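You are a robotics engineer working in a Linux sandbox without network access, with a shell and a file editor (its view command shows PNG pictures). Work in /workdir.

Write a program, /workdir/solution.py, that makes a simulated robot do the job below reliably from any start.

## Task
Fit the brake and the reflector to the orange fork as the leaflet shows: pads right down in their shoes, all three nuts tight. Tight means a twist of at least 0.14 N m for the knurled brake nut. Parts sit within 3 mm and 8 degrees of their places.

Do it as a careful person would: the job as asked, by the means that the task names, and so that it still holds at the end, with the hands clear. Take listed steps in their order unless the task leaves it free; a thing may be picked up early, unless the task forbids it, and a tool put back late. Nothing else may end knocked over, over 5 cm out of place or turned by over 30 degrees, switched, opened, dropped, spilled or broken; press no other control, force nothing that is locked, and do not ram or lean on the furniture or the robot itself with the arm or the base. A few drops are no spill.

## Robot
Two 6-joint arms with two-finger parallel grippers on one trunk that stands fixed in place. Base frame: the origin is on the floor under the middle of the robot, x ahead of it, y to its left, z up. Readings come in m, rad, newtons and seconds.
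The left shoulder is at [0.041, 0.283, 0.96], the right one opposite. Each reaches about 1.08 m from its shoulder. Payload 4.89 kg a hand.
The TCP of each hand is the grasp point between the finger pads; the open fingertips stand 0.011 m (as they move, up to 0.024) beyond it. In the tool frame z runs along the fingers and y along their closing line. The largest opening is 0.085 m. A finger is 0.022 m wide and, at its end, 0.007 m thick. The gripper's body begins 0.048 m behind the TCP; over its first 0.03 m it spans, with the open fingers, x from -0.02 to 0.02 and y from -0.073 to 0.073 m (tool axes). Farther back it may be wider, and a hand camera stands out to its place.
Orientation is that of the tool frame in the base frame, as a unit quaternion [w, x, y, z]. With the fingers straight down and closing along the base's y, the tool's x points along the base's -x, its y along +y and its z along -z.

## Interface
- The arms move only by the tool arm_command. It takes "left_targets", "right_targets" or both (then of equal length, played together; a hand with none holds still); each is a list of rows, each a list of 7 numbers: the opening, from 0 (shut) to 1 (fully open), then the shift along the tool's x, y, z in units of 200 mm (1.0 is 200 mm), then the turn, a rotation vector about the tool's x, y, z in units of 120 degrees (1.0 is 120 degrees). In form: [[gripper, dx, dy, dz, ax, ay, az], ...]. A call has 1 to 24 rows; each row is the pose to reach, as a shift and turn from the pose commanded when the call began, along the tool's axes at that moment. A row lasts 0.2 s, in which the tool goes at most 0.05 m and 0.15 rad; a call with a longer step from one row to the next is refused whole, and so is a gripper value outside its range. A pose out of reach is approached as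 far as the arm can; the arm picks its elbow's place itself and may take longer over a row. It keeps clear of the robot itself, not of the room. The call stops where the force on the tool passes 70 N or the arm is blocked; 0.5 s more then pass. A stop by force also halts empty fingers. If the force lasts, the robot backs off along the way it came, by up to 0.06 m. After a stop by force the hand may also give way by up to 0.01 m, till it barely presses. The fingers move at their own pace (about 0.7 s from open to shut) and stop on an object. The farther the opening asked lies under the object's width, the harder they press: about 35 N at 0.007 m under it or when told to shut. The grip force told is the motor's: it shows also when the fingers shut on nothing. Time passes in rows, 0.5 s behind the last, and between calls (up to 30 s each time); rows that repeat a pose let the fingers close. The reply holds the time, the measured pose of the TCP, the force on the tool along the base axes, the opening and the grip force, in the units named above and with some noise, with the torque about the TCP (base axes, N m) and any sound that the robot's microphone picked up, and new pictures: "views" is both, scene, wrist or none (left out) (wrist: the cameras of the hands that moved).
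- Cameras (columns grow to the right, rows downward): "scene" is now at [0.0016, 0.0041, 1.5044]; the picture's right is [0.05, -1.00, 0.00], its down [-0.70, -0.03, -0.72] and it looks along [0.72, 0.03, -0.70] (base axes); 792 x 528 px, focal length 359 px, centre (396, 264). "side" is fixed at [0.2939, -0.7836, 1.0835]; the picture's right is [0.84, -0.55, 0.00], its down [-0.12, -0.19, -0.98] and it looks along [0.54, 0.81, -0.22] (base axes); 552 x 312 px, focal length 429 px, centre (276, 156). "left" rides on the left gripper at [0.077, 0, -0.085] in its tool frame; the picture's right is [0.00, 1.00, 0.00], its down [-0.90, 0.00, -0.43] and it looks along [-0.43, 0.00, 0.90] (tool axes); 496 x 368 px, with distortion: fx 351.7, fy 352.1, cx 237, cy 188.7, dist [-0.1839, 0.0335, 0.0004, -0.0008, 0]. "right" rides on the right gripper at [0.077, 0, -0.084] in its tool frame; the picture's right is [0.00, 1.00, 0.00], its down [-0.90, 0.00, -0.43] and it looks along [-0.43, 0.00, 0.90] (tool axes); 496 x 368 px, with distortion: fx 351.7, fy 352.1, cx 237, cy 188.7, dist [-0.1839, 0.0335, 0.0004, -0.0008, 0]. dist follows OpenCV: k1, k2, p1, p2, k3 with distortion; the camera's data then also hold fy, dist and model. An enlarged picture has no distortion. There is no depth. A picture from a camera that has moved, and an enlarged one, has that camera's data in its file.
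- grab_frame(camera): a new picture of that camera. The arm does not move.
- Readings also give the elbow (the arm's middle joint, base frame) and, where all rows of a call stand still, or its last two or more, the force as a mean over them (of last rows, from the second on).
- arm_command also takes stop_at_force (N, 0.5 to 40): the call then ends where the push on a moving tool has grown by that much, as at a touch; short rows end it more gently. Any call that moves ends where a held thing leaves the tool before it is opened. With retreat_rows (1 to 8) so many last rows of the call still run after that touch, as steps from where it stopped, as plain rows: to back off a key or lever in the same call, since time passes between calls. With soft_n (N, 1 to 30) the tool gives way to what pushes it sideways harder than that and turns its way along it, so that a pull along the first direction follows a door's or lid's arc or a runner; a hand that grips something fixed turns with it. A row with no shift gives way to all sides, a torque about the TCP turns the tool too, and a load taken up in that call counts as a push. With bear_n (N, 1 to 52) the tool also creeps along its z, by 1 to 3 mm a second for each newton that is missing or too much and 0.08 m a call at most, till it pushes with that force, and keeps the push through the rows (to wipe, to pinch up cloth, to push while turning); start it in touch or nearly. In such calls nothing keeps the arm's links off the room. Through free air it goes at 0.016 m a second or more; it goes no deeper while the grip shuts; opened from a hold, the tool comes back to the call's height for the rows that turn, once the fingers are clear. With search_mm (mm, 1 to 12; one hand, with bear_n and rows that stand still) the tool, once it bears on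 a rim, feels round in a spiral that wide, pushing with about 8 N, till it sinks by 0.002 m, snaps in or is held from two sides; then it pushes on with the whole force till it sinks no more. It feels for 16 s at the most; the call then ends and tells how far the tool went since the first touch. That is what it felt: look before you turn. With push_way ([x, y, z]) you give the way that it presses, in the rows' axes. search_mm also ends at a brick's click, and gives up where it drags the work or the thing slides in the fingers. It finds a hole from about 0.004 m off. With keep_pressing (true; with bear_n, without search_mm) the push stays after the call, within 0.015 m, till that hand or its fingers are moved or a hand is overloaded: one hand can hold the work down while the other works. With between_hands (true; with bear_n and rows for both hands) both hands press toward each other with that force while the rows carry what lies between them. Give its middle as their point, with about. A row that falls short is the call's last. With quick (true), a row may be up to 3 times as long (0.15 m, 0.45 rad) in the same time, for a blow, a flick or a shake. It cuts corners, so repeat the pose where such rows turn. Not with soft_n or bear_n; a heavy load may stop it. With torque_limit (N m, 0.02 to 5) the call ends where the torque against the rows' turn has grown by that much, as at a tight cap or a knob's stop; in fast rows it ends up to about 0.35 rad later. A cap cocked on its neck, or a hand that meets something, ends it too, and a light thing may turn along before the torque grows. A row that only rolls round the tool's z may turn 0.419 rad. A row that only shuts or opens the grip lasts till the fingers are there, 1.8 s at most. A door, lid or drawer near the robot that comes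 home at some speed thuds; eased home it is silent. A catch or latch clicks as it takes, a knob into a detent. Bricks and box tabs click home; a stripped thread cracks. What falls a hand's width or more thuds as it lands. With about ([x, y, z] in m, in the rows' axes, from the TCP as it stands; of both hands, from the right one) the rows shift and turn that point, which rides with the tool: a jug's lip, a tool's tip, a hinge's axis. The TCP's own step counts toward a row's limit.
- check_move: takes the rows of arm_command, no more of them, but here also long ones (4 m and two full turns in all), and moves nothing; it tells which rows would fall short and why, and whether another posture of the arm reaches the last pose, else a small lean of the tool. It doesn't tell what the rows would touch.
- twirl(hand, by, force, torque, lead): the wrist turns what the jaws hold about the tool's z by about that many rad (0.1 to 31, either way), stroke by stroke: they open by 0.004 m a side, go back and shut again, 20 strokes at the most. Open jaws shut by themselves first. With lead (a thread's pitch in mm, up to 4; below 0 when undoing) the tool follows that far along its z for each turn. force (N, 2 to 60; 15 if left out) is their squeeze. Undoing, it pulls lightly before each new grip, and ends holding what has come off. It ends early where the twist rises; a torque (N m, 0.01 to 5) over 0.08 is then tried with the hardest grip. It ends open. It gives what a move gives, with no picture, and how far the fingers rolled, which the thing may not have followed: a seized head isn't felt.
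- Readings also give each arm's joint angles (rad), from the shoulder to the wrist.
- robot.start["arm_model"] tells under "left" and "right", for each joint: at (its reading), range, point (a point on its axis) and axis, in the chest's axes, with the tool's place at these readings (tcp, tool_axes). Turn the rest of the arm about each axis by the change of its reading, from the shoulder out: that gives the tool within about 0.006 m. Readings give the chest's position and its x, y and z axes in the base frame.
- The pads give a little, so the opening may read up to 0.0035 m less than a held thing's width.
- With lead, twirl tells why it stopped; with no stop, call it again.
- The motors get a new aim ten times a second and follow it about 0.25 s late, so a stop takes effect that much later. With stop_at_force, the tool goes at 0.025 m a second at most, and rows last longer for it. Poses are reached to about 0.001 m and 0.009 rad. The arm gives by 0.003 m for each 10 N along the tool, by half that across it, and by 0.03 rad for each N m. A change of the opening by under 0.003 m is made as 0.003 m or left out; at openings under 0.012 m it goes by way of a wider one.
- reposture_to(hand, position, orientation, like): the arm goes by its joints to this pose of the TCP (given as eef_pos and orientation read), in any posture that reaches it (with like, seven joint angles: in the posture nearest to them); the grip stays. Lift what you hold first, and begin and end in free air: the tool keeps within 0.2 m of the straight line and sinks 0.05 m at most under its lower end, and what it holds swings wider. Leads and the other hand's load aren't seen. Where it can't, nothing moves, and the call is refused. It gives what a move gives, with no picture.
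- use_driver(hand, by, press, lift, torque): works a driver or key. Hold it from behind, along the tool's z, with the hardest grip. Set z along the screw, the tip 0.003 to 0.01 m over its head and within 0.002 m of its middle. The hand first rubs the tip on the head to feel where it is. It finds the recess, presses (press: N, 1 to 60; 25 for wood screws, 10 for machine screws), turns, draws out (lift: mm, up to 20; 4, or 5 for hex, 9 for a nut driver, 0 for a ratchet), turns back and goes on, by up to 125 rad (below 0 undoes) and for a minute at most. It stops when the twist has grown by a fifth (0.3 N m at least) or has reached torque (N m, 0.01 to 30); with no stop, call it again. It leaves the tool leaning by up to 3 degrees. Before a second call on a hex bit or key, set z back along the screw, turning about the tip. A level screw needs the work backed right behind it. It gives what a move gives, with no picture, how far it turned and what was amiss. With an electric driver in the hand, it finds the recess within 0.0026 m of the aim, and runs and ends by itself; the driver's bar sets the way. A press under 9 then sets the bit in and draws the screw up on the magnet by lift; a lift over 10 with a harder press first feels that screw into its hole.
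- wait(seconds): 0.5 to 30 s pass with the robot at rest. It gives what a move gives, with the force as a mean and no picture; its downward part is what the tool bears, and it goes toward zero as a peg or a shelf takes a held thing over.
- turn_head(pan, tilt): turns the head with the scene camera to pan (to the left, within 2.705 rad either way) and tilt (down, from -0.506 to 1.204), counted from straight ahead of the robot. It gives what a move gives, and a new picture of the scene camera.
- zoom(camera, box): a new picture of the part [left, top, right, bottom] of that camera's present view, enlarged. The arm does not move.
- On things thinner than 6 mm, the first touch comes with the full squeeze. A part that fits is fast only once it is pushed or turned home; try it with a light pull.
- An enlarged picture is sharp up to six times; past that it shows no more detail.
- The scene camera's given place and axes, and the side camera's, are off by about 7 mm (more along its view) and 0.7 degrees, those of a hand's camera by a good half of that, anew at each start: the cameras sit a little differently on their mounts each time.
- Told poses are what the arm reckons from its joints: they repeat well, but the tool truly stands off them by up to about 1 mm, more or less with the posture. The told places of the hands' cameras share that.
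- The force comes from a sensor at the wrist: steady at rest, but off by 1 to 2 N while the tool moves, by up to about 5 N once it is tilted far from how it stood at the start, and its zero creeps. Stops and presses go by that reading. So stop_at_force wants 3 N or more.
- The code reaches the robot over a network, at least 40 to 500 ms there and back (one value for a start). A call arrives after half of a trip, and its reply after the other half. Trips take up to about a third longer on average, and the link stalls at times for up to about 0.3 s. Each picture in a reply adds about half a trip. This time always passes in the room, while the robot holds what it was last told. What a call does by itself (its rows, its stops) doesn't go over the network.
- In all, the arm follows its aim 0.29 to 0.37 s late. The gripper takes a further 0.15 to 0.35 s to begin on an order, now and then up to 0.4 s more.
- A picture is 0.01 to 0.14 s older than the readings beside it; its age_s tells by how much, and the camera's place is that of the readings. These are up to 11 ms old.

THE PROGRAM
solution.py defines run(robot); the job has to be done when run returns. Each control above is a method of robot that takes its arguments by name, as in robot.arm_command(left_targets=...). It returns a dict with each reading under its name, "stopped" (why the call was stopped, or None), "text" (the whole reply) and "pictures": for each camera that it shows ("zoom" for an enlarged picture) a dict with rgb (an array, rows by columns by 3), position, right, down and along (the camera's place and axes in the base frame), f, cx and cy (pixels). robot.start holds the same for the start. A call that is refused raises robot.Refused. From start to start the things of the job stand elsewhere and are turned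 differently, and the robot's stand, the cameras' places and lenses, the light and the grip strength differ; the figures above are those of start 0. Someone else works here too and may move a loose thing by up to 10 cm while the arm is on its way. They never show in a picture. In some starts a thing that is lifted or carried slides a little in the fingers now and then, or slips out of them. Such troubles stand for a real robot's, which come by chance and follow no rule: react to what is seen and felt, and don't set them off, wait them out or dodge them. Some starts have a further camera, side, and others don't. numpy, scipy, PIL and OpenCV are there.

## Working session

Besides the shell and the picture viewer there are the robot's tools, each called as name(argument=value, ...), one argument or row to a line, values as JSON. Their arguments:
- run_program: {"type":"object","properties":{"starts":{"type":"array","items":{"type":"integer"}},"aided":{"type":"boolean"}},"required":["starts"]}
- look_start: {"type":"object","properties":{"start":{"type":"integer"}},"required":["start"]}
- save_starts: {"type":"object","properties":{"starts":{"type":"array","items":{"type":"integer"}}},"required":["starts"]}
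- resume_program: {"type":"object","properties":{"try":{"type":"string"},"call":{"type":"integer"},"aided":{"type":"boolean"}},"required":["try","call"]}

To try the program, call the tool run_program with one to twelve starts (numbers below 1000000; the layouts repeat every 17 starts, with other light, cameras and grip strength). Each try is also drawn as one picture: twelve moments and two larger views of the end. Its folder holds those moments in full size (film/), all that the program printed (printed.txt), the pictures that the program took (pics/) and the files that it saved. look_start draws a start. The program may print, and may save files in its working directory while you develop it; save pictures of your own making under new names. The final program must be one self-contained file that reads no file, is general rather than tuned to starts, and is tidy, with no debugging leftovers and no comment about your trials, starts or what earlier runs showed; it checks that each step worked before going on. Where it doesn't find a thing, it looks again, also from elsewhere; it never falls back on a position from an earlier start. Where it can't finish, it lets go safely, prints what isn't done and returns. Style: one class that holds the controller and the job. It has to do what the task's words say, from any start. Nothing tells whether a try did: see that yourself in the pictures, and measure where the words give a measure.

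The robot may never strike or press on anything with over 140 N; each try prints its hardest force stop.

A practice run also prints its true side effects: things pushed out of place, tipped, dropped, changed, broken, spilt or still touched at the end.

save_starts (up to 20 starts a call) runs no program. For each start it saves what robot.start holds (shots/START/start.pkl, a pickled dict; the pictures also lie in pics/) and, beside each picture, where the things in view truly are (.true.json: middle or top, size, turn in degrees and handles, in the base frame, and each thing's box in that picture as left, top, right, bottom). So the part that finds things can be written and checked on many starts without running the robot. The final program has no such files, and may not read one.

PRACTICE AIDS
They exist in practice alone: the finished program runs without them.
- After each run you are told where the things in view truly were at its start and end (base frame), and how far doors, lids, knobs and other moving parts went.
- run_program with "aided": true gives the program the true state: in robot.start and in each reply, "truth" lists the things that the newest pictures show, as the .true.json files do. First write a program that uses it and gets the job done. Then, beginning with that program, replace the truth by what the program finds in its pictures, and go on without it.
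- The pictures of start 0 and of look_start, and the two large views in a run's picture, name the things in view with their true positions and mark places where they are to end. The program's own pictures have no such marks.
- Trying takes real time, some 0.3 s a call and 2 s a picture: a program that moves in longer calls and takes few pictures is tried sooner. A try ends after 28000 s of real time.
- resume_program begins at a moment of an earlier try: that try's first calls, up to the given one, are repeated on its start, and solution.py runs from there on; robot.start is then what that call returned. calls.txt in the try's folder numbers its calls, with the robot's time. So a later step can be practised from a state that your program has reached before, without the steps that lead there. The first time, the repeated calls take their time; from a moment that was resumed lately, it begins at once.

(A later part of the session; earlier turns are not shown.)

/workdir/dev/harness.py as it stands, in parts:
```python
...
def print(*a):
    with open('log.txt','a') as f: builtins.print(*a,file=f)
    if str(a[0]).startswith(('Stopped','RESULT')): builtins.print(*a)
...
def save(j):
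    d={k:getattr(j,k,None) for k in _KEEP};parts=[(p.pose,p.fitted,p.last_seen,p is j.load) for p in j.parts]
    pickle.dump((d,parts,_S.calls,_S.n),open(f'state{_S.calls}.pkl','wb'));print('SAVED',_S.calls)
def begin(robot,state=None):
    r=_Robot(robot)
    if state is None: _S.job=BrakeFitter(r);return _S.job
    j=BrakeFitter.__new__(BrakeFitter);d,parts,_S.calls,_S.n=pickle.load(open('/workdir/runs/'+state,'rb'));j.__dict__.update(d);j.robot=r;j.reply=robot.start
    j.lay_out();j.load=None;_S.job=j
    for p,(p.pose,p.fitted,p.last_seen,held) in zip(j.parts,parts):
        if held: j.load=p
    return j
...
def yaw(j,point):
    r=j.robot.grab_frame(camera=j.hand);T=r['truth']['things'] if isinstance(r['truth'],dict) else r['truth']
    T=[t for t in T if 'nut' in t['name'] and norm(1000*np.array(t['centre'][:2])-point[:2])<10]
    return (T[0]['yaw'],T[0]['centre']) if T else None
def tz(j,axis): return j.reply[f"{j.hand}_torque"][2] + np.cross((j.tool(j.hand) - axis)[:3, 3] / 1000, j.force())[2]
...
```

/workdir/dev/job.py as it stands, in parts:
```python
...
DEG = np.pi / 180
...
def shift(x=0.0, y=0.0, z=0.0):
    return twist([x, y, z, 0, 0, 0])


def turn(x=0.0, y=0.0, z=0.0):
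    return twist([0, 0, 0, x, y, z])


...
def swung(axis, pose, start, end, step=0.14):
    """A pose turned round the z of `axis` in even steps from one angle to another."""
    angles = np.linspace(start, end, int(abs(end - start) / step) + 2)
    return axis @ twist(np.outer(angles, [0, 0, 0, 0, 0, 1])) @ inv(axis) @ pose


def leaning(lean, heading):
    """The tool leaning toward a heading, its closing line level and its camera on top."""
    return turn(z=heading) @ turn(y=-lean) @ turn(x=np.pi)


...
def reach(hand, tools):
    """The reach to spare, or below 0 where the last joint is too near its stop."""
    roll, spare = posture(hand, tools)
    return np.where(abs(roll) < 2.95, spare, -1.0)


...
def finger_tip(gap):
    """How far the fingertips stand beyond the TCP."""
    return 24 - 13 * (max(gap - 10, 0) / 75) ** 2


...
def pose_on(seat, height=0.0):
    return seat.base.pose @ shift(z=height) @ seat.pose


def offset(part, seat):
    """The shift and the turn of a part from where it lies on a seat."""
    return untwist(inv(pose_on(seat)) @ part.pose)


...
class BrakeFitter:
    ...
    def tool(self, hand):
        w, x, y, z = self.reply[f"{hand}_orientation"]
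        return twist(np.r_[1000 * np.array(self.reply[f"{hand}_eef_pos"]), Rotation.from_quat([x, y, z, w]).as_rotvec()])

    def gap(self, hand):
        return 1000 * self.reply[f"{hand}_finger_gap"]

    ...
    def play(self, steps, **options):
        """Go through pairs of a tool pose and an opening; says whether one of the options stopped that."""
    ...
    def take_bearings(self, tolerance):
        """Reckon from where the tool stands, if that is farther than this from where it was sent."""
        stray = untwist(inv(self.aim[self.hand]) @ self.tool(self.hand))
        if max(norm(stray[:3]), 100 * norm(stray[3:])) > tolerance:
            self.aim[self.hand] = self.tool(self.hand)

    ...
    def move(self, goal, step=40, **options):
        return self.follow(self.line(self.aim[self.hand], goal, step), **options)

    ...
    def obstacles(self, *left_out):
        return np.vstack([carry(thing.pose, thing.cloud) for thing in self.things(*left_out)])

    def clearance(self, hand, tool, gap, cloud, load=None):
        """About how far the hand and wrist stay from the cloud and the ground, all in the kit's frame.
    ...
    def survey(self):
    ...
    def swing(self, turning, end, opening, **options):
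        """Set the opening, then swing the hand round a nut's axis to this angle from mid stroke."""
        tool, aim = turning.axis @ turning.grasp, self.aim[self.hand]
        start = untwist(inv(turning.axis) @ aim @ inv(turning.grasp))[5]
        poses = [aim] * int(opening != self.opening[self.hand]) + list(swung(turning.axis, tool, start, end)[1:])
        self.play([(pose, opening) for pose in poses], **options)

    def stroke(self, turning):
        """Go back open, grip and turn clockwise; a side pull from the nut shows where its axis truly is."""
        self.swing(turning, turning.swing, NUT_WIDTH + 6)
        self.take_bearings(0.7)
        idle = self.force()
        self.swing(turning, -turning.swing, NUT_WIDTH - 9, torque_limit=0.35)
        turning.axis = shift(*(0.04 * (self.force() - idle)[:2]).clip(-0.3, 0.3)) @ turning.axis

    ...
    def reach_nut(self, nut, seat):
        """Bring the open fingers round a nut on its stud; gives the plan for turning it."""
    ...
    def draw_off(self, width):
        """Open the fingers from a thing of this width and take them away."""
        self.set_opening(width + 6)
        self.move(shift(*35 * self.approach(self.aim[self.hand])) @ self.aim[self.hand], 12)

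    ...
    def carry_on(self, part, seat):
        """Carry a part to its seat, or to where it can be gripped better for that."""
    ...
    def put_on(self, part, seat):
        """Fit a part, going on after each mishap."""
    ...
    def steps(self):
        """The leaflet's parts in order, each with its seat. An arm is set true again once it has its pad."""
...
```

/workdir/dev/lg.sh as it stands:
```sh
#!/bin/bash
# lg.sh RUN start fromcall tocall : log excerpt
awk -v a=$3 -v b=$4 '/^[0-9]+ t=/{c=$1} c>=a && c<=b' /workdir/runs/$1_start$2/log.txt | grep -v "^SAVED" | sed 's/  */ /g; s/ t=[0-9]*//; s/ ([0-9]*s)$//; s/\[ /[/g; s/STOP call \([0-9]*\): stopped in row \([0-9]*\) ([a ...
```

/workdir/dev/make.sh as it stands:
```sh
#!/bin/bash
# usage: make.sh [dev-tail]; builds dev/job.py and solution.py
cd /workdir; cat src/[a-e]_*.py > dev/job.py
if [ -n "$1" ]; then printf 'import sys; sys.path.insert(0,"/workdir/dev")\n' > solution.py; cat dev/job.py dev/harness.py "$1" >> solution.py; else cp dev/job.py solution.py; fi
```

```bash
cd /workdir; for s in 0 11; do echo == $s; grep -E "^  lim|^(open|thresh|slow|profile|undo|redo)|^\[|TWIRL" runs/023_start$s/printed.txt | sed 's/dF.*\] (/(/; s/, \[0\..*\])//' | tail -42 | cut -c1-140; done; grep -A14 "^TWIRL 0.2" runs/023_start0/printed.txt | tail -3; cat runs/025_start179/printed.txt | tail -5; grep -c . runs/025_start179/calls.txt
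```

```text
== 0
  lim 0.15 gap 9 stop 0 went 30 t 0.01 0.00 0.03 (-23.0 grip 24.5 17.5
  lim 0.15 gap 9 stop 0 went 30 t 0.01 0.01 0.05 (-52.0 grip 24.8 17.5
  lim 0.15 gap 9 stop 0 went 30 t -0.01 -0.00 0.03 (-81.0 grip 24.9 17.5
  lim 0.15 gap 9 stop 1 went 20 t 0.01 0.01 -0.13 (-100.0 grip 24.8 17.3
  lim 0.15 gap 9 stop 1 went 1 t 0.01 -0.01 -0.12 (-100.0 grip 25.9 18.0
open
  lim 0.05 gap 24 stop 0 went 40 t 0.01 0.01 -0.00 (-100.0 grip 0.1 24.0
  lim 0.08 gap 24 stop 0 went 40 t -0.00 -0.01 -0.00 (-100.0 grip 0.1 24.0
  lim 0.12 gap 24 stop 0 went 40 t -0.01 -0.01 0.01 (-100.0 grip 0.1 24.0
thresholds
  lim 0.15 gap 9 stop 1 went 1 t -0.01 -0.01 -0.07 (-102.0 grip 30.3 17.5
  lim 0.15 gap 9 stop 1 went 1 t 0.01 -0.00 -0.08 (-102.0 grip 25.0 17.5
  lim 0.2 gap 9 stop 1 went 32 t 0.02 0.03 -0.03 (-102.0 grip 25.4 17.5
  lim 0.2 gap 9 stop 1 went 32 t -0.01 0.01 -0.06 (-102.0 grip 24.6 17.5
  lim 0.25 gap 9 stop 0 went 39 t 0.01 0.01 0.14 (-102.0 grip 26.1 18.0
  lim 0.25 gap 9 stop 1 went 5 t -0.00 0.00 -0.09 (-104.0 grip 29.6 17.5
  lim 0.3 gap 9 stop 0 went 39 t -0.00 0.01 0.17 (-104.0 grip 26.6 18.0
  lim 0.3 gap 9 stop 0 went 40 t -0.01 0.01 0.13 (-104.0 grip 24.5 18.0
  lim 0.4 gap 9 stop 0 went 40 t -0.00 -0.00 0.20 (-105.0 grip 30.5 18.0
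slow
  lim 0.15 gap 9 stop 1 went 2 t -0.01 0.01 -0.10 (-105.0 grip 24.3 17.5
  lim 0.2 gap 9 stop 1 went 4 t -0.02 -0.00 -0.06 (-105.0 grip 24.3 17.5
  lim 0.25 gap 9 stop 0 went 39 t -0.01 -0.01 0.15 (-106.0 grip 25.5 18.0
  lim 0.3 gap 9 stop 0 went 39 t -0.01 0.00 0.16 (-106.0 grip 24.6 18.0
profile
[-0.01 -0.01  0.16  0.23  0.24  0.24  0.2   0.18  0.13  0.12  0.09  0.1   0.17  0.18  0.24  0.24  0.14  0.14  0.12  0.01] (-107.0
undo
  lim 0.08 gap 9 stop 1 went -0 t 0.00 0.01 0.08 (-107.0 grip 25.7 17.5
  lim 0.12 gap 9 stop 1 went -0 t -0.01 -0.01 0.09 (-107.0 grip 24.8 17.5
  lim 0.16 gap 9 stop 1 went -1 t 0.01 -0.01 0.07 (-107.0 grip 25.5 17.5
  lim 0.2 gap 9 stop 1 went -2 t -0.00 -0.01 0.05 (-107.0 grip 25.0 17.5
  lim 0.25 gap 9 stop 0 went -20 t -0.00 -0.01 -0.10 (-107.0 grip 25.9 18.0
  lim 0.3 gap 9 stop 0 went -20 t -0.03 -0.01 -0.08 (-106.0 grip 25.0 18.0
redo
  lim 0.5 gap 9 stop 0 went 40 t -0.00 -0.00 0.17 (-106.0 grip 23.7 18.0
  lim 0.5 gap 9 stop 0 went 40 t -0.01 -0.03 0.16 (-107.0 grip 24.3 18.0
  lim 0.5 gap 9 stop 0 went 40 t -0.00 -0.00 0.18 (-107.0 grip 24.4 17.5
  lim 0.5 gap 9 stop 0 went 39 t -0.00 -0.01 0.16 (-107.0 grip 24.3 17.5
TWIRL 0.2 time_s: 655.9
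TWIRL 0.3 time_s: 676.4
TWIRL 0.45 time_s: 687.0
[134.95   0.11  71.19]
== 11
  lim 0.15 gap 9 stop 0 went 30 t 0.15 0.16 0.10 (-156.0 grip 25.4 17.5
  lim 0.15 gap 9 stop 0 went 30 t 0.12 0.09 0.11 (172.0 grip 25.0 17.2
  lim 0.15 gap 9 stop 0 went 30 t 0.17 0.16 0.09 (141.0 grip 25.0 17.2
  lim 0.15 gap 9 stop 0 went 30 t 0.16 0.19 0.09 (111.0 grip 25.5 17.2
  lim 0.15 gap 9 stop 0 went 30 t 0.13 0.16 0.08 (80.0 grip 25.5 17.2
  lim 0.15 gap 9 stop 1 went 30 t 0.11 0.18 0.08 (54.0 grip 25.3 17.5
  lim 0.15 gap 9 stop 0 went 30 t 0.14 0.17 0.20 (52.0 grip 24.7 17.5
  lim 0.15 gap 9 stop 0 went 30 t 0.19 0.22 0.16 (52.0 grip 25.8 17.2
open
  lim 0.05 gap 24 stop 1 went 23 t 0.20 0.18 0.10 (52.0 grip 0.0 23.8
  lim 0.08 gap 24 stop 1 went 25 t 0.17 0.13 0.02 (52.0 grip 0.0 23.8
  lim 0.12 gap 24 stop 0 went 40 t 0.18 0.12 0.08 (52.0 grip 0.0 23.8
thresholds
  lim 0.15 gap 9 stop 1 went 40 t 0.17 0.19 -0.01 (51.0 grip 26.1 17.5
  lim 0.15 gap 9 stop 1 went 38 t 0.15 0.10 0.07 (51.0 grip 25.2 17.5
  lim 0.2 gap 9 stop 1 went 40 t 0.18 0.20 0.04 (51.0 grip 24.1 17.5
  lim 0.2 gap 9 stop 0 went 39 t 0.18 0.17 0.18 (51.0 grip 25.1 17.5
  lim 0.25 gap 9 stop 0 went 40 t 0.17 0.11 0.17 (51.0 grip 25.3 17.5
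  lim 0.25 gap 9 stop 1 went 40 t 0.12 0.15 0.06 (51.0 grip 24.8 17.5
  lim 0.3 gap 9 stop 0 went 40 t 0.18 0.11 0.20 (51.0 grip 25.4 17.5
  lim 0.3 gap 9 stop 0 went 40 t 0.22 0.20 0.25 (51.0 grip 24.9 17.5
  lim 0.4 gap 9 stop 0 went 40 t 0.14 0.16 0.18 (50.0 grip 25.2 17.5
slow
  lim 0.15 gap 9 stop 1 went 11 t 0.19 0.22 0.10 (50.0 grip 24.8 17.5
  lim 0.2 gap 9 stop 1 went 38 t 0.16 0.11 -0.02 (50.0 grip 25.4 17.5
  lim 0.25 gap 9 stop 0 went 40 t 0.17 0.12 0.21 (50.0 grip 25.2 17.5
  lim 0.3 gap 9 stop 0 went 40 t 0.13 0.21 0.20 (50.0 grip 24.9 17.5
profile
[0.21 0.23 0.3  0.26 0.32 0.36 0.36 0.3  0.21 0.28 0.25 0.15 0.11 0.15 0.19 0.23 0.15 0.1  0.13 0.03] (48.0
undo
  lim 0.08 gap 9 stop 1 went 0 t 0.02 0.08 0.05 (48.0 grip 26.5 17.5
  lim 0.12 gap 9 stop 1 went -0 t 0.06 -0.03 0.07 (48.0 grip 26.2 17.5
  lim 0.16 gap 9 stop 0 went -20 t 0.07 0.01 0.04 (48.0 grip 25.5 17.5
  lim 0.2 gap 9 stop 0 went -20 t 0.06 0.02 0.08 (49.0 grip 25.0 17.5
  lim 0.25 gap 9 stop 0 went -20 t 0.10 0.05 0.07 (49.0 grip 24.8 17.5
  lim 0.3 gap 9 stop 0 went -20 t 0.06 0.03 0.07 (49.0 grip 25.3 17.5
redo
  lim 0.5 gap 9 stop 0 went 40 t 0.15 0.15 0.17 (49.0 grip 24.6 17.5
  lim 0.5 gap 9 stop 0 went 40 t 0.21 0.19 0.20 (49.0 grip 24.6 17.5
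  lim 0.5 gap 9 stop 0 went 40 t 0.12 0.13 0.23 (49.0 grip 24.6 17.5
  lim 0.5 gap 9 stop 0 went 40 t 0.20 0.15 0.20 (49.0 grip 25.6 17.5
[135.73  -1.16  71.75]
TWIRL 0.3 time_s: 676.4
left_eef_pos: [0.562, 0.4022, 1.0393]
left_orientation: [0.044, 0.894, -0.436, 0.09]
Stopped: the nut won't go right down. Not fitted: nut, nut, reflector
RESULT 10 13629 78
2529
```

```bash
cd /workdir; grep -H twist_held runs/024_start*/log.txt | cut -c1-110; grep -n "def twist_held" -A16 src_ctx4/e_job.py; grep -n "def swing" -A18 src_ctx4/e_job.py; grep -h "grip" runs/022_start*/printed.txt | head
```

```text
runs/024_start0/log.txt:521 t=1096 twist_held : 0.18801130460074955 gap 17.5 F [ 1.4 -3.2  2.8] (103s)
runs/024_start0/log.txt:652 t=1423 twist_held : 0.1663428869152459 gap 18.0 F [-3.1 -1.5  0.2] (107s)
runs/024_start0/log.txt:686 t=1484 twist_held : 0.18077643760616696 gap 17.5 F [-2.4 -2.5 -0.3] (106s)
runs/024_start7/log.txt:640 t=1223 twist_held : 0.16059123086044047 gap 17.6 F [1.2 2.5 0.4] (108s)
runs/024_start7/log.txt:674 t=1281 twist_held : 0.2091730166874805 gap 17.1 F [0.4 3.2 0.4] (105s)
runs/024_start7/log.txt:805 t=1607 twist_held : 0.2163071149400504 gap 17.9 F [-0.1 -0.7  0.5] (93s)
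runs/024_start7/log.txt:971 t=1998 twist_held : 0.2088346971904064 gap 17.9 F [ 3.4  0.1 -0.2] (105s)
405:    def twist_held(self, turning):
406-        """The most twist that the nut takes as the fingers turn on it, less the sensor's own reading."""
407-        angles, twists = np.linspace(20, -20, 13) * DEG, []
408-        for opening in (NUT_WIDTH + 6, NUT_WIDTH - 9):
409-            self.swing(turning, angles[0], NUT_WIDTH + 6)
410-            for angle in angles:
411-                self.swing(turning, angle, opening)
412-                lever = (self.tool(self.hand) - turning.axis)[:3, 3] / 1000
413-                twists.append(self.reply[f"{self.hand}_torque"][2] + np.cross(lever, self.force())[2])
414-        idle, gripping = np.reshape(twists, (2, -1))
415-        return np.convolve(gripping - np.polyval(np.polyfit(angles, idle, 1), angles), np.ones(3) / 3, "valid").max()
416-
417-    def reach_nut(self, nut, seat):
418-        """Bring the open fingers round a nut on its stud; gives the plan for turning it."""
419-        plan = self.plan_strokes(nut, seat)
420-        self.use(plan.hand)
421-        views = self.inspect(nut.pose[:3, 3], 35, 3, 170)
390:    def swing(self, turning, end, opening, **options):
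391-        """Set the opening, then swing the hand round a nut's axis to this angle from mid stroke."""
392-        tool, aim = turning.axis @ turning.grasp, self.aim[self.hand]
393-        start = untwist(inv(turning.axis) @ aim @ inv(turning.grasp))[5]
394-        poses = [aim] * int(opening != self.opening[self.hand]) + list(swung(turning.axis, tool, start, end)[1:])
395-        self.play([(pose, opening) for pose in poses], **options)
396-
397-    def stroke(self, turning):
398-        """Go back open, grip and turn clockwise; a side pull from the nut shows where its axis truly is."""
399-        self.swing(turning, turning.swing, NUT_WIDTH + 6)
400-        self.take_bearings(0.7)
401-        idle = self.force()
402-        self.swing(turning, -turning.swing, NUT_WIDTH - 9, torque_limit=0.35)
403-        turning.axis = shift(*(0.04 * (self.force() - idle)[:2]).clip(-0.3, 0.3)) @ turning.axis
404-
405-    def twist_held(self, turning):
406-        """The most twist that the nut takes as the fingers turn on it, less the sensor's own reading."""
407-        angles, twists = np.linspace(20, -20, 13) * DEG, []
408-        for opening in (NUT_WIDTH + 6, NUT_WIDTH - 9):
```

```bash
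cd /workdir; grep -h -E "gap [0-9.]+ [0-9.]+$" runs/0[0-2]*_start*/printed.txt | awk '{print $(NF-1), $NF}' | awk '$2>5' | sort -n | uniq | awk '{k=int($1); s[k]=s[k]" "$2} END{for(k in s) print k, substr(s[k],1,200)}' | sort -n; grep -l "grasp_force\|grip" runs/0[0-2]*_start*/printed.txt | head -30; grep -h "grasp_force" runs/0[0-2]*_start*/printed.txt | sort | uniq -c | sort -k3 -n | tail -8
```

```text
7  34.4 34.5 34.8 34.9 35.0
11  24.0 24.2 24.4 24.5 24.6
17  25.4 25.5 25.7 29.3 29.5 29.6 23.4 24.2 24.5 24.6 26.0 26.1 26.6
18  24.2 24.3 24.5 24.6 24.8 24.9 25.2 25.6 25.7 26.4 26.7 27.1 27.2 28.4 28.7 28.8 29.1
22  28.7 29.0 29.5 29.8
runs/002_start0/printed.txt
runs/007_start0/printed.txt
runs/016_start0/printed.txt
runs/019_start0/printed.txt
runs/022_start0/printed.txt
runs/022_start1/printed.txt
runs/022_start3/printed.txt
runs/022_start4/printed.txt
runs/022_start5/printed.txt
runs/023_start0/printed.txt
runs/023_start11/printed.txt
runs/023_start7/printed.txt
runs/024_start0/printed.txt
runs/024_start1/printed.txt
runs/024_start10/printed.txt
runs/024_start11/printed.txt
runs/024_start12/printed.txt
runs/024_start16/printed.txt
runs/024_start2/printed.txt
runs/024_start5/printed.txt
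runs/024_start6/printed.txt
runs/025_start215/printed.txt
      1 right_grasp_force: 0.1
      4 left_grasp_force: 0.1
      1 left_grasp_force: 26.0
      1 T 4515 4541 47.0 4243 ['stopped', 'text', 'time_s', 'left_eef_pos', 'left_orientation', 'left_wrist_force', 'left_torque', 'left_finger_gap', 'left_grasp_force', 'left_joint angles', 'left_elbow', 'right_eef_pos', 'right_orientation', 'right_wrist_force', 'right_torque', 'right_finger_gap', 'right_grasp_force', 'right_joint angles', 'right_elbow', "left joints allow a turn about the tool's z of", 'chest position', 'chest axes', 'head pan, tilt', 'truth', 'pictures']
      1 T 4515 4542 47.9 4251 ['stopped', 'text', 'time_s', 'left_eef_pos', 'left_orientation', 'left_wrist_force', 'left_torque', 'left_finger_gap', 'left_grasp_force', 'left_joint angles', 'left_elbow', 'right_eef_pos', 'right_orientation', 'right_wrist_force', 'right_torque', 'right_finger_gap', 'right_grasp_force', 'right_joint angles', 'right_elbow', "left joints allow a turn about the tool's z of", 'chest position', 'chest axes', 'head pan, tilt', 'truth', 'pictures']
      1 T 4515 4542 49.5 4248 ['stopped', 'text', 'time_s', 'left_eef_pos', 'left_orientation', 'left_wrist_force', 'left_torque', 'left_finger_gap', 'left_grasp_force', 'left_joint angles', 'left_elbow', 'right_eef_pos', 'right_orientation', 'right_wrist_force', 'right_torque', 'right_finger_gap', 'right_grasp_force', 'right_joint angles', 'right_elbow', "left joints allow a turn about the tool's z of", 'chest position', 'chest axes', 'head pan, tilt', 'truth', 'pictures']
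      1 T 4527 4553 48.3 4259 ['stopped', 'text', 'time_s', 'left_eef_pos', 'left_orientation', 'left_wrist_force', 'left_torque', 'left_finger_gap', 'left_grasp_force', 'left_joint angles', 'left_elbow', 'right_eef_pos', 'right_orientation', 'right_wrist_force', 'right_torque', 'right_finger_gap', 'right_grasp_force', 'right_joint angles', 'right_elbow', "left joints allow a turn about the tool's z of", 'chest position', 'chest axes', 'head pan, tilt', 'truth', 'pictures']
      1 T 4529 4554 47.4 4267 ['stopped', 'text', 'time_s', 'left_eef_pos', 'left_orientation', 'left_wrist_force', 'left_torque', 'left_finger_gap', 'left_grasp_force', 'left_joint angles', 'left_elbow', 'right_eef_pos', 'right_orientation', 'right_wrist_force', 'right_torque', 'right_finger_gap', 'right_grasp_force', 'right_joint angles', 'right_elbow', "left joints allow a turn about the tool's z of", 'chest position', 'chest axes', 'head pan, tilt', 'truth', 'pictures']
```

```bash
cd /workdir; cat > dev/y6.py <<'E'
def run(robot):
    j=begin(robot);st=j.steps();j.survey()
    j.put_on(*st[-2]);st[-2][0].pose=pose_on(st[-2][1])
    nut,seat=st[-1];j.carry_on(nut,seat);save(j)
    T=j.reach_nut(nut,seat);H=j.hand;P=T.axis[:3,3].copy();h=offset(nut,seat)[2]
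    def Y():
        y=yaw(j,P);return y[0] if y else None
    G=lambda:j.reply[H+'_grasp_force']
    print('X h',h,Y(),'lean',np.degrees(np.arccos(-(T.axis@T.grasp)[2,2].clip(-1,1))))
    for _ in range(int(5.3*np.pi/T.swing)): j.stroke(T)
    last=Y();stuck=0
    for k in range(30):
        j.swing(T,20*DEG,24);j.take_bearings(.7);t0=tz(j,T.axis);j.swing(T,20*DEG,9);row=[]
        for a in (12,4,-4,-12,-20):
            j.swing(T,a*DEG,9);row.append(tz(j,T.axis)-t0)
        y=Y();print('X down',np.array(row),y,G())
        if y is not None and last is not None and not 25<(last-y)%360<300: stuck+=1
        last=y
        if stuck>=2: break
    save(j)
    def strokes(gap,n,**o):
        out=[]
        for _ in range(n):
            j.swing(T,30*DEG,24);j.take_bearings(.7);j.swing(T,-30*DEG,gap,**o);out.append(Y())
        return out
    def profile(gap):
        A=np.linspace(20,-20,13)*DEG;R=[]
        for g in (24,gap):
            j.swing(T,A[0],24)
            for a in A: j.swing(T,a,g);R.append(tz(j,T.axis))
        i,g=np.reshape(R,(2,-1));d=g-np.polyval(np.polyfit(A,i,1),A)
        return f'{np.round(100*d).astype(int)} sm {np.convolve(d,np.ones(3)/3,"valid").max():.3f} idle sd {np.std(i-np.polyval(np.polyfit(A,i,1),A)):.3f} grip {G()} yaw {Y()}'
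    def limits(gap):
        out=''
        for lim in (.10,.13,.16,.19,.22,.26,.30):
            j.swing(T,20*DEG,24);j.swing(T,20*DEG,gap);j.swing(T,-20*DEG,gap,torque_limit=lim);s=bool(j.reply['stopped']);out+=f' {lim}:{int(s)}'
            if not s and out[:-7].endswith('0'): break
        return out+f' yaw {Y()}'
    def regrasp(g):
        j.swing(T,0,24);j.move(shift(z=15)@T.axis@T.grasp,5);T.grasp=g;j.move(shift(z=15)@T.axis@T.grasp,5);j.move(T.axis@T.grasp,2.5,stop_at_force=5)
    print('X A strokes',strokes(9,3));print('X A prof',profile(9));print('X A lim',limits(9))
    print('X B strokes',strokes(0,3));print('X B prof',profile(0));print('X B lim',limits(0));print('X open lim',limits(24))
    g0=T.grasp
    for name,g in (('deep',shift(z=-1.8)@g0),('shallow',shift(z=3.5)@g0)):
        regrasp(g);print('X',name,strokes(0,2),profile(0))
    regrasp(g0)
    out=[]
    for _ in range(3):
        j.swing(T,30*DEG,24);j.swing(T,30*DEG,0);j.play([(p,0) for p in swung(T.axis,T.axis@T.grasp,30*DEG,-30*DEG,.4)[1:]],quick=True);out.append(Y())
    print('X quick',out)
    out=[]
    for _ in range(2):
        j.swing(T,20*DEG,24);j.swing(T,20*DEG,0);j.play([(p,0) for p in swung(T.axis,T.axis@T.grasp,20*DEG,-20*DEG,.02)[1:]]);out.append(Y())
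    print('X slow',out)
    V=shift(z=3)@turn(z=np.arctan2(*T.grasp[1::-1,0]))@leaning(0,0)@shift(z=-finger_tip(18))
    if reach(H,T.axis@V)>5 and j.clearance(H,inv(j.kit)@T.axis@V,26,j.obstacles(nut))>1:
        regrasp(V);print('X vertical',strokes(0,2),profile(0));j.swing(T,0,24)
        for q in (.14,.2,.3):
            j.reply=j.robot.twirl(hand=H,by=1.5,force=60,torque=q,lead=1);print('X TWIRL',q,j.reply['stopped'],j.reply['text'][-300:].replace('\n','|'),Y())
        j.aim[H]=j.tool(H);j.opening[H]=j.gap(H)
    j.draw_off(18)
E
dev/make.sh dev/y6.py
```

```text
(no output)
```

run_program(
  starts=[179,53,197,17],
  aided=true,
)

```text
start 179: the program crashed; ended at 849 s after 434 calls; force stops 0; side effects: br nut2 is still touched; picture: runs/026_start179/film.png
truly, at the start (base frame, m): cradle brake arm middle [0.722, 0.312, 0.743], turned -12.0 degrees; clamp brake arm middle [0.72, -0.15, 0.741], turned -66.0 degrees; brake pad middle [0.76, 0.18, 0.769], turned -90.0 degrees; boss washer middle [0.75, 0.08, 0.752], turned -90.0 degrees; booster sleeve middle [0.805, 0.08, 0.757], turned -90.0 degrees; brake pad middle [0.76, 0.135, 0.769], turned -90.0 degrees; boss washer middle [0.75, 0.032, 0.752], turned -90.0 degrees; booster sleeve middle [0.805, 0.032, 0.757], turned -90.0 degrees; brake booster middle [0.935, 0.359, 0.753], turned -90.0 degrees; white reflector middle [0.935, -0.343, 0.754], turned -90.0 degrees; knurled brake nut middle [0.775, -0.035, 0.756], turned -90.0 degrees; knurled brake nut middle [0.775, -0.085, 0.756], turned -90.0 degrees; knurled brake nut middle [0.775, -0.135, 0.756], turned -90.0 degrees
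truly, at the end (base frame, m): cradle brake arm middle [0.722, 0.312, 0.743], turned -12.0 degrees; clamp brake arm middle [0.72, -0.15, 0.741], turned -66.0 degrees; brake pad middle [0.76, 0.18, 0.769], turned -90.0 degrees; boss washer middle [0.75, 0.08, 0.752], turned -90.0 degrees; booster sleeve middle [0.805, 0.08, 0.757], turned -90.0 degrees; brake pad middle [0.76, 0.135, 0.769], turned -90.0 degrees; boss washer middle [0.75, 0.032, 0.752], turned -90.0 degrees; booster sleeve middle [0.805, 0.032, 0.757], turned -90.0 degrees; brake booster middle [0.935, 0.358, 0.753], turned -90.0 degrees; white reflector middle [0.934, -0.147, 0.812], turned -91.0 degrees; knurled brake nut middle [0.775, -0.035, 0.756], turned -90.0 degrees; knurled brake nut middle [0.775, -0.085, 0.756], turned -90.0 degrees; knurled brake nut middle [0.935, -0.12, 0.815], turned -126.0 degrees; fork jig middle [0.935, 0.012, 0.793], turned -90.0 degrees; brake board middle [0.86, 0.015, 0.759], turned -90.0 degrees; leaflet middle [1.191, 0.051, 0.863], turned -82.0 degrees
Traceback (most recent call last):
  File "solution.py", line 1587, in run
    regrasp(g);print('X',name,strokes(0,2),profile(0))
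                                           ~~~~~~~^^^
  File "solution.py", line 1572, in profile
    for a in A: j.swing(T,a,g);R.append(tz(j,T.axis))
                ~~~~~~~^^^^^^^
  File "solution.py", line 1263, in swing
    self.play([(pose, opening) for pose in poses], **options)
    ~~~~~~~~~^^^^^^^^^^^^^^^^^^^^^^^^^^^^^^^^^^^^^^^^^^^^^^^^
  File "solution.py", line 631, in play
    raise RuntimeError(self.reply["stopped"])
RuntimeError: stopped in row 1 (right hand): the held thing left the tool; the commanded pose is now the measured one

start 53: the program crashed; ended at 663 s after 379 calls; force stops 0; side effects: none; picture: runs/026_start53/film.png
truly, at the start (base frame, m): cradle brake arm middle [0.792, 0.508, 0.743], turned 44.0 degrees; clamp brake arm middle [0.712, -0.169, 0.742], turned 48.0 degrees; brake pad middle [0.76, 0.28, 0.769], turned -90.0 degrees; boss washer middle [0.75, 0.18, 0.752], turned -90.0 degrees; booster sleeve middle [0.805, 0.18, 0.757], turned -90.0 degrees; brake pad middle [0.76, 0.235, 0.769], turned -90.0 degrees; boss washer middle [0.75, 0.132, 0.752], turned -90.0 degrees; booster sleeve middle [0.805, 0.132, 0.757], turned -90.0 degrees; brake booster middle [0.935, 0.459, 0.753], turned -90.0 degrees; white reflector middle [0.935, -0.243, 0.754], turned -90.0 degrees; knurled brake nut middle [0.775, 0.065, 0.756], turned -90.0 degrees; knurled brake nut middle [0.775, 0.015, 0.756], turned -90.0 degrees; knurled brake nut middle [0.775, -0.035, 0.756], turned -90.0 degrees
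truly, at the end (base frame, m): cradle brake arm middle [0.792, 0.508, 0.743], turned 44.0 degrees; clamp brake arm middle [0.71, -0.168, 0.741], turned 50.0 degrees; brake pad middle [0.76, 0.279, 0.769], turned -90.0 degrees; boss washer middle [0.75, 0.179, 0.752], turned -90.0 degrees; booster sleeve middle [0.805, 0.179, 0.757], turned -90.0 degrees; brake pad middle [0.76, 0.234, 0.769], turned -90.0 degrees; booster sleeve middle [0.805, 0.131, 0.757], turned -90.0 degrees; brake booster middle [0.935, 0.458, 0.753], turned -90.0 degrees; white reflector middle [0.938, -0.048, 0.812], turned -89.0 degrees; knurled brake nut middle [0.775, 0.064, 0.756], turned -90.0 degrees; knurled brake nut middle [0.775, 0.014, 0.756], turned -90.0 degrees; knurled brake nut middle [0.938, -0.02, 0.815], turned 72.0 degrees; fork jig middle [0.937, 0.111, 0.793], turned -89.0 degrees; brake board middle [0.86, 0.114, 0.759], turned -90.0 degrees; leaflet middle [1.173, 0.05, 0.863], turned -82.0 degrees
Traceback (most recent call last):
  File "solution.py", line 1587, in run
    regrasp(g);print('X',name,strokes(0,2),profile(0))
                              ~~~~~~~^^^^^
  File "solution.py", line 1566, in strokes
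    j.swing(T,30*DEG,24);j.take_bearings(.7);j.swing(T,-30*DEG,gap,**o);out.append(Y())
                                             ~~~~~~~^^^^^^^^^^^^^^^^^^^
  File "solution.py", line 1263, in swing
    self.play([(pose, opening) for pose in poses], **options)
    ~~~~~~~~~^^^^^^^^^^^^^^^^^^^^^^^^^^^^^^^^^^^^^^^^^^^^^^^^
  File "solution.py", line 631, in play
    raise RuntimeError(self.reply["stopped"])
RuntimeError: stopped in row 9 (right hand): the held thing left the tool; the commanded pose is now the measured one

start 197: the program crashed; ended at 780 s after 394 calls; force stops 0; side effects: none; picture: runs/026_start197/film.png
truly, at the start (base frame, m): cradle brake arm middle [0.787, 0.385, 0.743], turned 90.0 degrees; clamp brake arm middle [0.699, -0.204, 0.745], turned -104.0 degrees; brake pad middle [0.71, 0.28, 0.769], turned -90.0 degrees; boss washer middle [0.7, 0.18, 0.752], turned -90.0 degrees; booster sleeve middle [0.755, 0.18, 0.757], turned -90.0 degrees; brake pad middle [0.71, 0.235, 0.769], turned -90.0 degrees; boss washer middle [0.7, 0.132, 0.752], turned -90.0 degrees; booster sleeve middle [0.755, 0.132, 0.757], turned -90.0 degrees; brake booster middle [0.885, 0.459, 0.753], turned -90.0 degrees; white reflector middle [0.885, -0.243, 0.754], turned -90.0 degrees; knurled brake nut middle [0.725, 0.065, 0.756], turned -90.0 degrees; knurled brake nut middle [0.725, 0.015, 0.756], turned -90.0 degrees; knurled brake nut middle [0.725, -0.035, 0.756], turned -90.0 degrees; brake board middle [0.81, 0.115, 0.759], turned -90.0 degrees
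truly, at the end (base frame, m): cradle brake arm middle [0.787, 0.385, 0.743], turned 90.0 degrees; clamp brake arm middle [0.7, -0.204, 0.745], turned -104.0 degrees; brake pad middle [0.711, 0.28, 0.769], turned -90.0 degrees; boss washer middle [0.701, 0.18, 0.752], turned -90.0 degrees; booster sleeve middle [0.756, 0.18, 0.757], turned -90.0 degrees; brake pad middle [0.711, 0.235, 0.769], turned -90.0 degrees; boss washer middle [0.701, 0.132, 0.752], turned -90.0 degrees; booster sleeve middle [0.756, 0.132, 0.757], turned -90.0 degrees; brake booster middle [0.886, 0.459, 0.753], turned -90.0 degrees; white reflector middle [0.885, -0.047, 0.812], turned -92.0 degrees; knurled brake nut middle [0.726, 0.065, 0.756], turned -90.0 degrees; knurled brake nut middle [0.726, 0.015, 0.756], turned -90.0 degrees; knurled brake nut middle [0.886, -0.019, 0.815], turned -98.0 degrees; fork jig middle [0.886, 0.112, 0.793], turned -90.0 degrees; brake board middle [0.811, 0.115, 0.759], turned -90.0 degrees; leaflet middle [1.129, 0.05, 0.863], turned -86.0 degrees
Traceback (most recent call last):
  File "solution.py", line 1587, in run
    regrasp(g);print('X',name,strokes(0,2),profile(0))
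                              ~~~~~~~^^^^^
  File "solution.py", line 1566, in strokes
    j.swing(T,30*DEG,24);j.take_bearings(.7);j.swing(T,-30*DEG,gap,**o);out.append(Y())
                                             ~~~~~~~^^^^^^^^^^^^^^^^^^^
  File "solution.py", line 1263, in swing
    self.play([(pose, opening) for pose in poses], **options)
    ~~~~~~~~~^^^^^^^^^^^^^^^^^^^^^^^^^^^^^^^^^^^^^^^^^^^^^^^^
  File "solution.py", line 631, in play
    raise RuntimeError(self.reply["stopped"])
RuntimeError: stopped in row 6 (right hand): the held thing left the tool; the commanded pose is now the measured one

start 17: the program crashed; ended at 640 s after 407 calls; force stops 0; side effects: br nut2 is still touched; picture: runs/026_start17/film.png
truly, at the start (base frame, m): cradle brake arm middle [0.73, 0.344, 0.743], turned 16.0 degrees; clamp brake arm middle [0.689, -0.215, 0.745], turned -92.0 degrees; brake pad middle [0.71, 0.13, 0.769], turned -90.0 degrees; boss washer middle [0.7, 0.03, 0.752], turned -90.0 degrees; booster sleeve middle [0.755, 0.03, 0.757], turned -90.0 degrees; brake pad middle [0.71, 0.085, 0.769], turned -90.0 degrees; boss washer middle [0.7, -0.018, 0.752], turned -90.0 degrees; booster sleeve middle [0.755, -0.018, 0.757], turned -90.0 degrees; brake booster middle [0.885, 0.309, 0.753], turned -90.0 degrees; white reflector middle [0.885, -0.393, 0.754], turned -90.0 degrees; knurled brake nut middle [0.725, -0.085, 0.756], turned -90.0 degrees; knurled brake nut middle [0.725, -0.135, 0.756], turned -90.0 degrees; knurled brake nut middle [0.725, -0.185, 0.756], turned -83.0 degrees
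truly, at the end (base frame, m): cradle brake arm middle [0.73, 0.344, 0.743], turned 16.0 degrees; clamp brake arm middle [0.689, -0.215, 0.745], turned -92.0 degrees; brake pad middle [0.71, 0.13, 0.769], turned -90.0 degrees; boss washer middle [0.7, 0.03, 0.752], turned -90.0 degrees; booster sleeve middle [0.755, 0.03, 0.757], turned -90.0 degrees; brake pad middle [0.71, 0.085, 0.769], turned -90.0 degrees; boss washer middle [0.7, -0.018, 0.752], turned -90.0 degrees; booster sleeve middle [0.755, -0.018, 0.757], turned -90.0 degrees; brake booster middle [0.885, 0.308, 0.753], turned -90.0 degrees; white reflector middle [0.888, -0.197, 0.812], turned -91.0 degrees; knurled brake nut middle [0.725, -0.085, 0.756], turned -90.0 degrees; knurled brake nut middle [0.725, -0.135, 0.756], turned -90.0 degrees; knurled brake nut middle [0.889, -0.17, 0.815], turned 43.0 degrees; fork jig middle [0.887, -0.039, 0.793], turned -89.0 degrees; brake board middle [0.81, -0.035, 0.759], turned -90.0 degrees; leaflet middle [1.146, -0.081, 0.863], turned -90.0 degrees
Traceback (most recent call last):
  File "solution.py", line 1587, in run
    regrasp(g);print('X',name,strokes(0,2),profile(0))
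                              ~~~~~~~^^^^^
  File "solution.py", line 1566, in strokes
    j.swing(T,30*DEG,24);j.take_bearings(.7);j.swing(T,-30*DEG,gap,**o);out.append(Y())
                                             ~~~~~~~^^^^^^^^^^^^^^^^^^^
  File "solution.py", line 1263, in swing
    self.play([(pose, opening) for pose in poses], **options)
    ~~~~~~~~~^^^^^^^^^^^^^^^^^^^^^^^^^^^^^^^^^^^^^^^^^^^^^^^^
  File "solution.py", line 631, in play
    raise RuntimeError(self.reply["stopped"])
RuntimeError: stopped in row 9 (right hand): the held thing left the tool; the commanded pose is now the measured one
```

```bash
cd /workdir; for s in 179 53 197 17; do echo == $s; grep "^X" runs/026_start$s/log.txt | grep -v "X down" | cut -c1-200;  grep "^X down" runs/026_start$s/log.txt | tail -4; done
```

```text
== 179
X h 6.23343923016273 -152.0 lean 30.00129916806834
X A strokes [-122.0, -124.0, -124.0]
X A prof [ 3  0  6  6 12  7 10  6  7  4  0  3  4] sm 0.094 idle sd 0.025 grip 14.8 yaw -124.0
X A lim  0.1:1 0.13:1 0.16:1 0.19:1 0.22:0 0.26:0 yaw -124.0
X B strokes [-125.0, -125.0, -125.0]
X B prof [-7  0  3  6 14 17 10 16 10  0  7  6 12] sm 0.143 idle sd 0.028 grip 22.1 yaw -126.0
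X B lim  0.1:1 0.13:1 0.16:1 0.19:0 0.22:0 yaw -126.0
X open lim  0.1:1 0.13:1 0.16:0 0.19:0 yaw -126.0
X deep [-126.0, -126.0] [-1  1  2 10 15 17 10  8 11  7 -1  6 10] sm 0.140 idle sd 0.025 grip 21.6 yaw -126.0
X down [0.06 0.04 0.08 0.08 0.17] -66.0 15.2
X down [0.07 0.05 0.12 0.14 0.2 ] -97.0 14.9
X down [-0.    0.06  0.09  0.18  0.27] -120.0 15.7
X down [0.14 0.16 0.1  0.15 0.27] -121.0 15.4
== 53
X h 6.18110367817269 44.0 lean 48.00086207994015
X A strokes [77.0, 77.0, 76.0]
X A prof [ 2  1 -4 -2 10  5 13  9 12 15 10 -5  6] sm 0.122 idle sd 0.034 grip 20.8 yaw 76.0
X A lim  0.1:0 0.13:0 yaw 76.0
X B strokes [73.0, 73.0, 73.0]
X B prof [-6  9 10  0  8 11 12 21  9 14 10 11 19] sm 0.148 idle sd 0.032 grip 28.9 yaw 73.0
X B lim  0.1:1 0.13:0 0.16:0 yaw 72.0
X open lim  0.1:1 0.13:1 0.16:1 0.19:0 0.22:0 yaw 72.0
X deep [72.0, 72.0] [ 4  6  8  7  7 13 19 18 23 10 13 11  6] sm 0.197 idle sd 0.045 grip 28.6 yaw 72.0
X down [-0.    0.05 -0.01  0.03  0.04] 112.0 19.7
X down [ 0.01 -0.06 -0.09 -0.01  0.03] 82.0 20.3
X down [0.06 0.11 0.12 0.09 0.08] 77.0 20.7
X down [-0.03  0.06  0.01  0.04  0.04] 77.0 21.0
== 197
X h 6.674662542422311 -121.0 lean 24.00150822353143
X A strokes [-91.0, -91.0, -91.0]
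X A prof [ 1 11  5  7  6  8 15 12 15 11  9  6  8] sm 0.138 idle sd 0.022 grip 19.4 yaw -92.0
X A lim  0.1:1 0.13:1 0.16:1 0.19:0 0.22:0 yaw -92.0
X B strokes [-95.0, -95.0, -95.0]
X B prof [-3 17 15 14  9  7 17 17 23 19 21 11 10] sm 0.210 idle sd 0.022 grip 26.4 yaw -96.0
X B lim  0.1:1 0.13:1 0.16:1 0.19:0 0.22:1 0.26:0 0.3:0 yaw -97.0
X open lim  0.1:0 0.13:0 yaw -97.0
X deep [-97.0, -97.0] [ 1 18 15  8  9  4 14 15 21 20 21 20 11] sm 0.207 idle sd 0.016 grip 27.1 yaw -98.0
X down [0.05 0.06 0.03 0.07 0.11] -39.0 20.1
X down [0.   0.02 0.02 0.02 0.06] -80.0 22.8
X down [0.12 0.16 0.15 0.11 0.1 ] -90.0 19.5
X down [0.   0.11 0.12 0.09 0.02] -91.0 18.6
== 17
X h 6.8630550686725655 22.0 lean 5.999788041071322
X A strokes [48.0, 48.0, 48.0]
X A prof [ 2 16 12 11  9  6  3  3  6 10 16 13 11] sm 0.135 idle sd 0.009 grip 25.6 yaw 48.0
X A lim  0.1:1 0.13:1 0.16:1 0.19:1 0.22:0 0.26:0 yaw 47.0
X B strokes [45.0, 45.0, 45.0]
X B prof [-2 17 21 15 15 13  9  7  4 13 20 22 20] sm 0.204 idle sd 0.012 grip 34.5 yaw 44.0
X B lim  0.1:1 0.13:1 0.16:1 0.19:1 0.22:1 0.26:1 0.3:0 yaw 44.0
X open lim  0.1:0 0.13:0 yaw 44.0
X deep [44.0, 44.0] [ 2 17 23 20 14 14 -1 -3  2 11 20 22 19] sm 0.203 idle sd 0.014 grip 35.1 yaw 44.0
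X down [0.03 0.   0.01 0.01 0.04] 106.0 25.0
X down [0.01 0.05 0.03 0.02 0.06] 66.0 29.7
X down [0.04 0.07 0.13 0.18 0.08] 50.0 26.4
X down [0.14 0.06 0.08 0.18 0.14] 48.0 31.2
```

```bash
cd /workdir
dev/lg.sh 025 107 40 75 | head -70
```

```text
42 find_kit : gap 85.2 F [0.9 -2.4 0.4]
 fit003 spot q=0.26 [1.4 1. 2.8 0.4 -6.2 1.8] err [-2.1 1.9 -7.1] dyaw -176 tilt 104/52
 fit004 spot q=0.19 [1. -1. 0 7.8 -0.6 1. ] err [6.7 -6.1 15.2] dyaw -176 tilt 168/52
 fit005 spot q=0.23 [2.5 -0.2 -1. -6.3 -1.3 4. ] err [3.9 -37.8 5. ] dyaw 174 tilt 82/52
 fit006 spot q=0.16 [4.1 -0.8 0 5.4 2.4 0.7] err [4.4 -0.8 -3.4] dyaw -171 tilt 150/52
 fit007 spot q=0.55 [2.5 -1. 3.8 9.2 1.6 -2.9] err [1.8 0 1.5] dyaw -0 tilt 52/52
 fit008 spot q=0.23 [-1.3 0 2.4 10.2 7.1 5.7] err [-26.1 -26.9 54.4] dyaw 146 tilt 123/52
42 spot clamp arm: 0 found gap 85.2 F [0.9 -2.4 0.4]
 fit009 spot q=0.64 [2. 0.8 -0.2 -2.6 -0.1 3.4] err [-0.2 -1.1 1. ] dyaw -0 tilt 55/55
 fit010 spot q=0.24 [-0.1 0 -0.5 -2.8 -2.6 -0.5] err [13.5 34.3 5.4] dyaw 0 tilt 95/55
 fit011 spot q=0.21 [3.8 1.9 -0.1 0.4 -1.6 -3.7] err [1.4 25.5 24.8] dyaw 4 tilt 169/55
 fit012 spot q=0.27 [2.3 -1.2 -1.1 2.5 1.6 -0.4] err [-7. -4. -7.5] dyaw 0 tilt 87/55
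 fit013 spot q=0.32 [6.9 2.7 -0.4 7. 3.2 -0.6] err [-0.8 0.9 -7.7] dyaw 0 tilt 49/55
 fit014 spot q=0.27 [-5.1 -3.6 -1.4 -4.2 1.1 1. ] err [-4. -1.9 4.9] dyaw 7 tilt 81/55
42 spot cradle arm: 1 found gap 85.2 F [0.9 -2.4 0.4]
42 survey : gap 85.2 F [0.9 -2.4 0.4]
 fit015 spot q=0.08 [-4.2 -0.8 -0.7 -4.5 0.6 0.4] err [-109.8 -83.8 -7.2] dyaw 170 tilt 5/52
 fit016 spot q=0.10 [0.9 1.7 -0.9 1.2 2.7 -6.2] err [-140.3 -66.3 34. ] dyaw 164 tilt 3/52
 fit017 spot q=0.56 [1.1 -1.5 -1.3 11. -6. 0.3] err [1.8 0.5 -0.7] dyaw -0 tilt 52/52
 fit018 spot q=0.24 [4.6 -2.8 -3.3 -3.1 2.7 0.4] err [7.8 -34.3 -7.3] dyaw 2 tilt 69/52
 fit019 spot q=0.23 [-2.1 0.5 3.3 -5.4 -1.5 -4.9] err [-3.8 2.8 -8.4] dyaw 4 tilt 92/52
 fit020 spot q=0.21 [-3.2 -1.3 -1.6 5.3 -1.8 0 ] err [7.4 -34.7 4. ] dyaw 172 tilt 87/52
 fit021 spot q=0.19 [-0.8 0.9 -1.2 1.3 -2.3 -1.9] err [-17.5 0.7 1.8] dyaw -170 tilt 102/52
 fit022 spot q=0.37 [-2.1 2.6 -3.4 -3.4 -2.8 -3.9] err [-1.9 -4.2 5.8] dyaw -1 tilt 51/52
49 spot clamp arm: 1 found gap 85.2 F [-0.6 -0.1 -0.2]
 fit023 confirm q=0.66 [5.3 -3.4 -5.7 1.8 -0.7 1.2] err [1. 0.9 0.7] dyaw -0 tilt 52/52
53 confirm clamp arm: True gap 85.2 F [-0.2 -0.5 0.9]
53 search clamp arm: gap 85.2 F [-0.2 -0.5 0.9]
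53 route clamp arm: cost 0.81 right w18 seat fork g[30. -24. 10.] [lean 22 az 11 camz -0.4 spare 215][lean 30 az -0 camz 0.5 spare 49]
 fit024 come_to q=0.36 [-0.2 4.6 -1.8 1.3 -0.1 0.3] err [-3.8 0.6 7.4] dyaw -0 tilt 52/52
57 TROUBLE in take: the clamp arm is not where it should be
 fit025 find_kit q=0.62 [-7.3 2.5 0.1 0 0 0.9] 
 fit026 find_kit q=0.59 [-0.3 0.2 -0.7 0 0 0.1] 
66 find_kit : gap 85.2 F [-1.6 -0.8 1.2]
66 recover : gap 85.2 F [-1.6 -0.8 1.2]
 fit027 spot q=0.60 [-0.8 4.3 -6. 0.5 -0.1 0.2] err [1.3 0.4 0.9] dyaw -0 tilt 51/52
 fit028 spot q=0.59 [-0.4 0.2 -1.2 16.2 -1. -0.2] err [1.5 0.5 0.4] dyaw -0 tilt 53/52
 fit029 spot q=0.29 [1.6 -1.1 1.1 1.4 -1.1 1.7] err [5.6 -32.8 2.1] dyaw -1 tilt 90/52
 fit030 spot q=0.39 [5.8 -5.3 -0.2 -3.5 -2.6 0.7] err [2.4 0 -5.3] dyaw -1 tilt 50/52
 fit031 spot q=0.23 [0.3 -4.2 1.3 0.1 1.2 -2.1] err [7.8 -24.6 16.6] dyaw 170 tilt 142/52
 fit032 spot q=0.24 [-4.1 2.2 4.4 1.3 -4.4 0.1] err [4. -4.8 23.8] dyaw -4 tilt 130/52
 fit033 spot q=0.28 [-3. 0.8 2.5 2.5 -2.3 -0.5] err [-1. -32.5 3.6] dyaw -3 tilt 90/52
72 spot clamp arm: 0 found gap 85.2 F [-0.9 -0.5 0.1]
 fit034 spot q=0.65 [0.1 3.5 -6.2 -0.1 -0.1 0.5] err [0.3 1.1 1.5] dyaw -0 tilt 52/52
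 fit035 spot q=0.64 [1.7 -3.3 -2.6 22.6 -2.9 2. ] err [0.4 1.1 1.4] dyaw -0 tilt 52/52
 fit036 spot q=0.20 [3.4 2.3 0.3 7.7 -2.4 1.7] err [3.4 -33.5 13.7] dyaw 171 tilt 128/52
 fit037 spot q=0.26 [1.6 -0.6 -2.3 -8.3 0 0.3] err [5.5 -32.8 -1.1] dyaw 2 tilt 66/52
 fit038 spot q=0.38 [3.5 -1.1 -4.6 15.2 -2.9 -0.4] err [6.8 0.9 -11.7] dyaw -1 tilt 57/52
 fit039 spot q=0.33 [1.2 0.6 -5.2 4.6 -7.8 -1.3] err [-12.3 1.4 -0.9] dyaw -6 tilt 80/52
 fit040 spot q=0.18 [1.6 0.1 0.5 -3. -1.6 1.8] err [4.9 -17.7 32. ] dyaw 172 tilt 164/52
```

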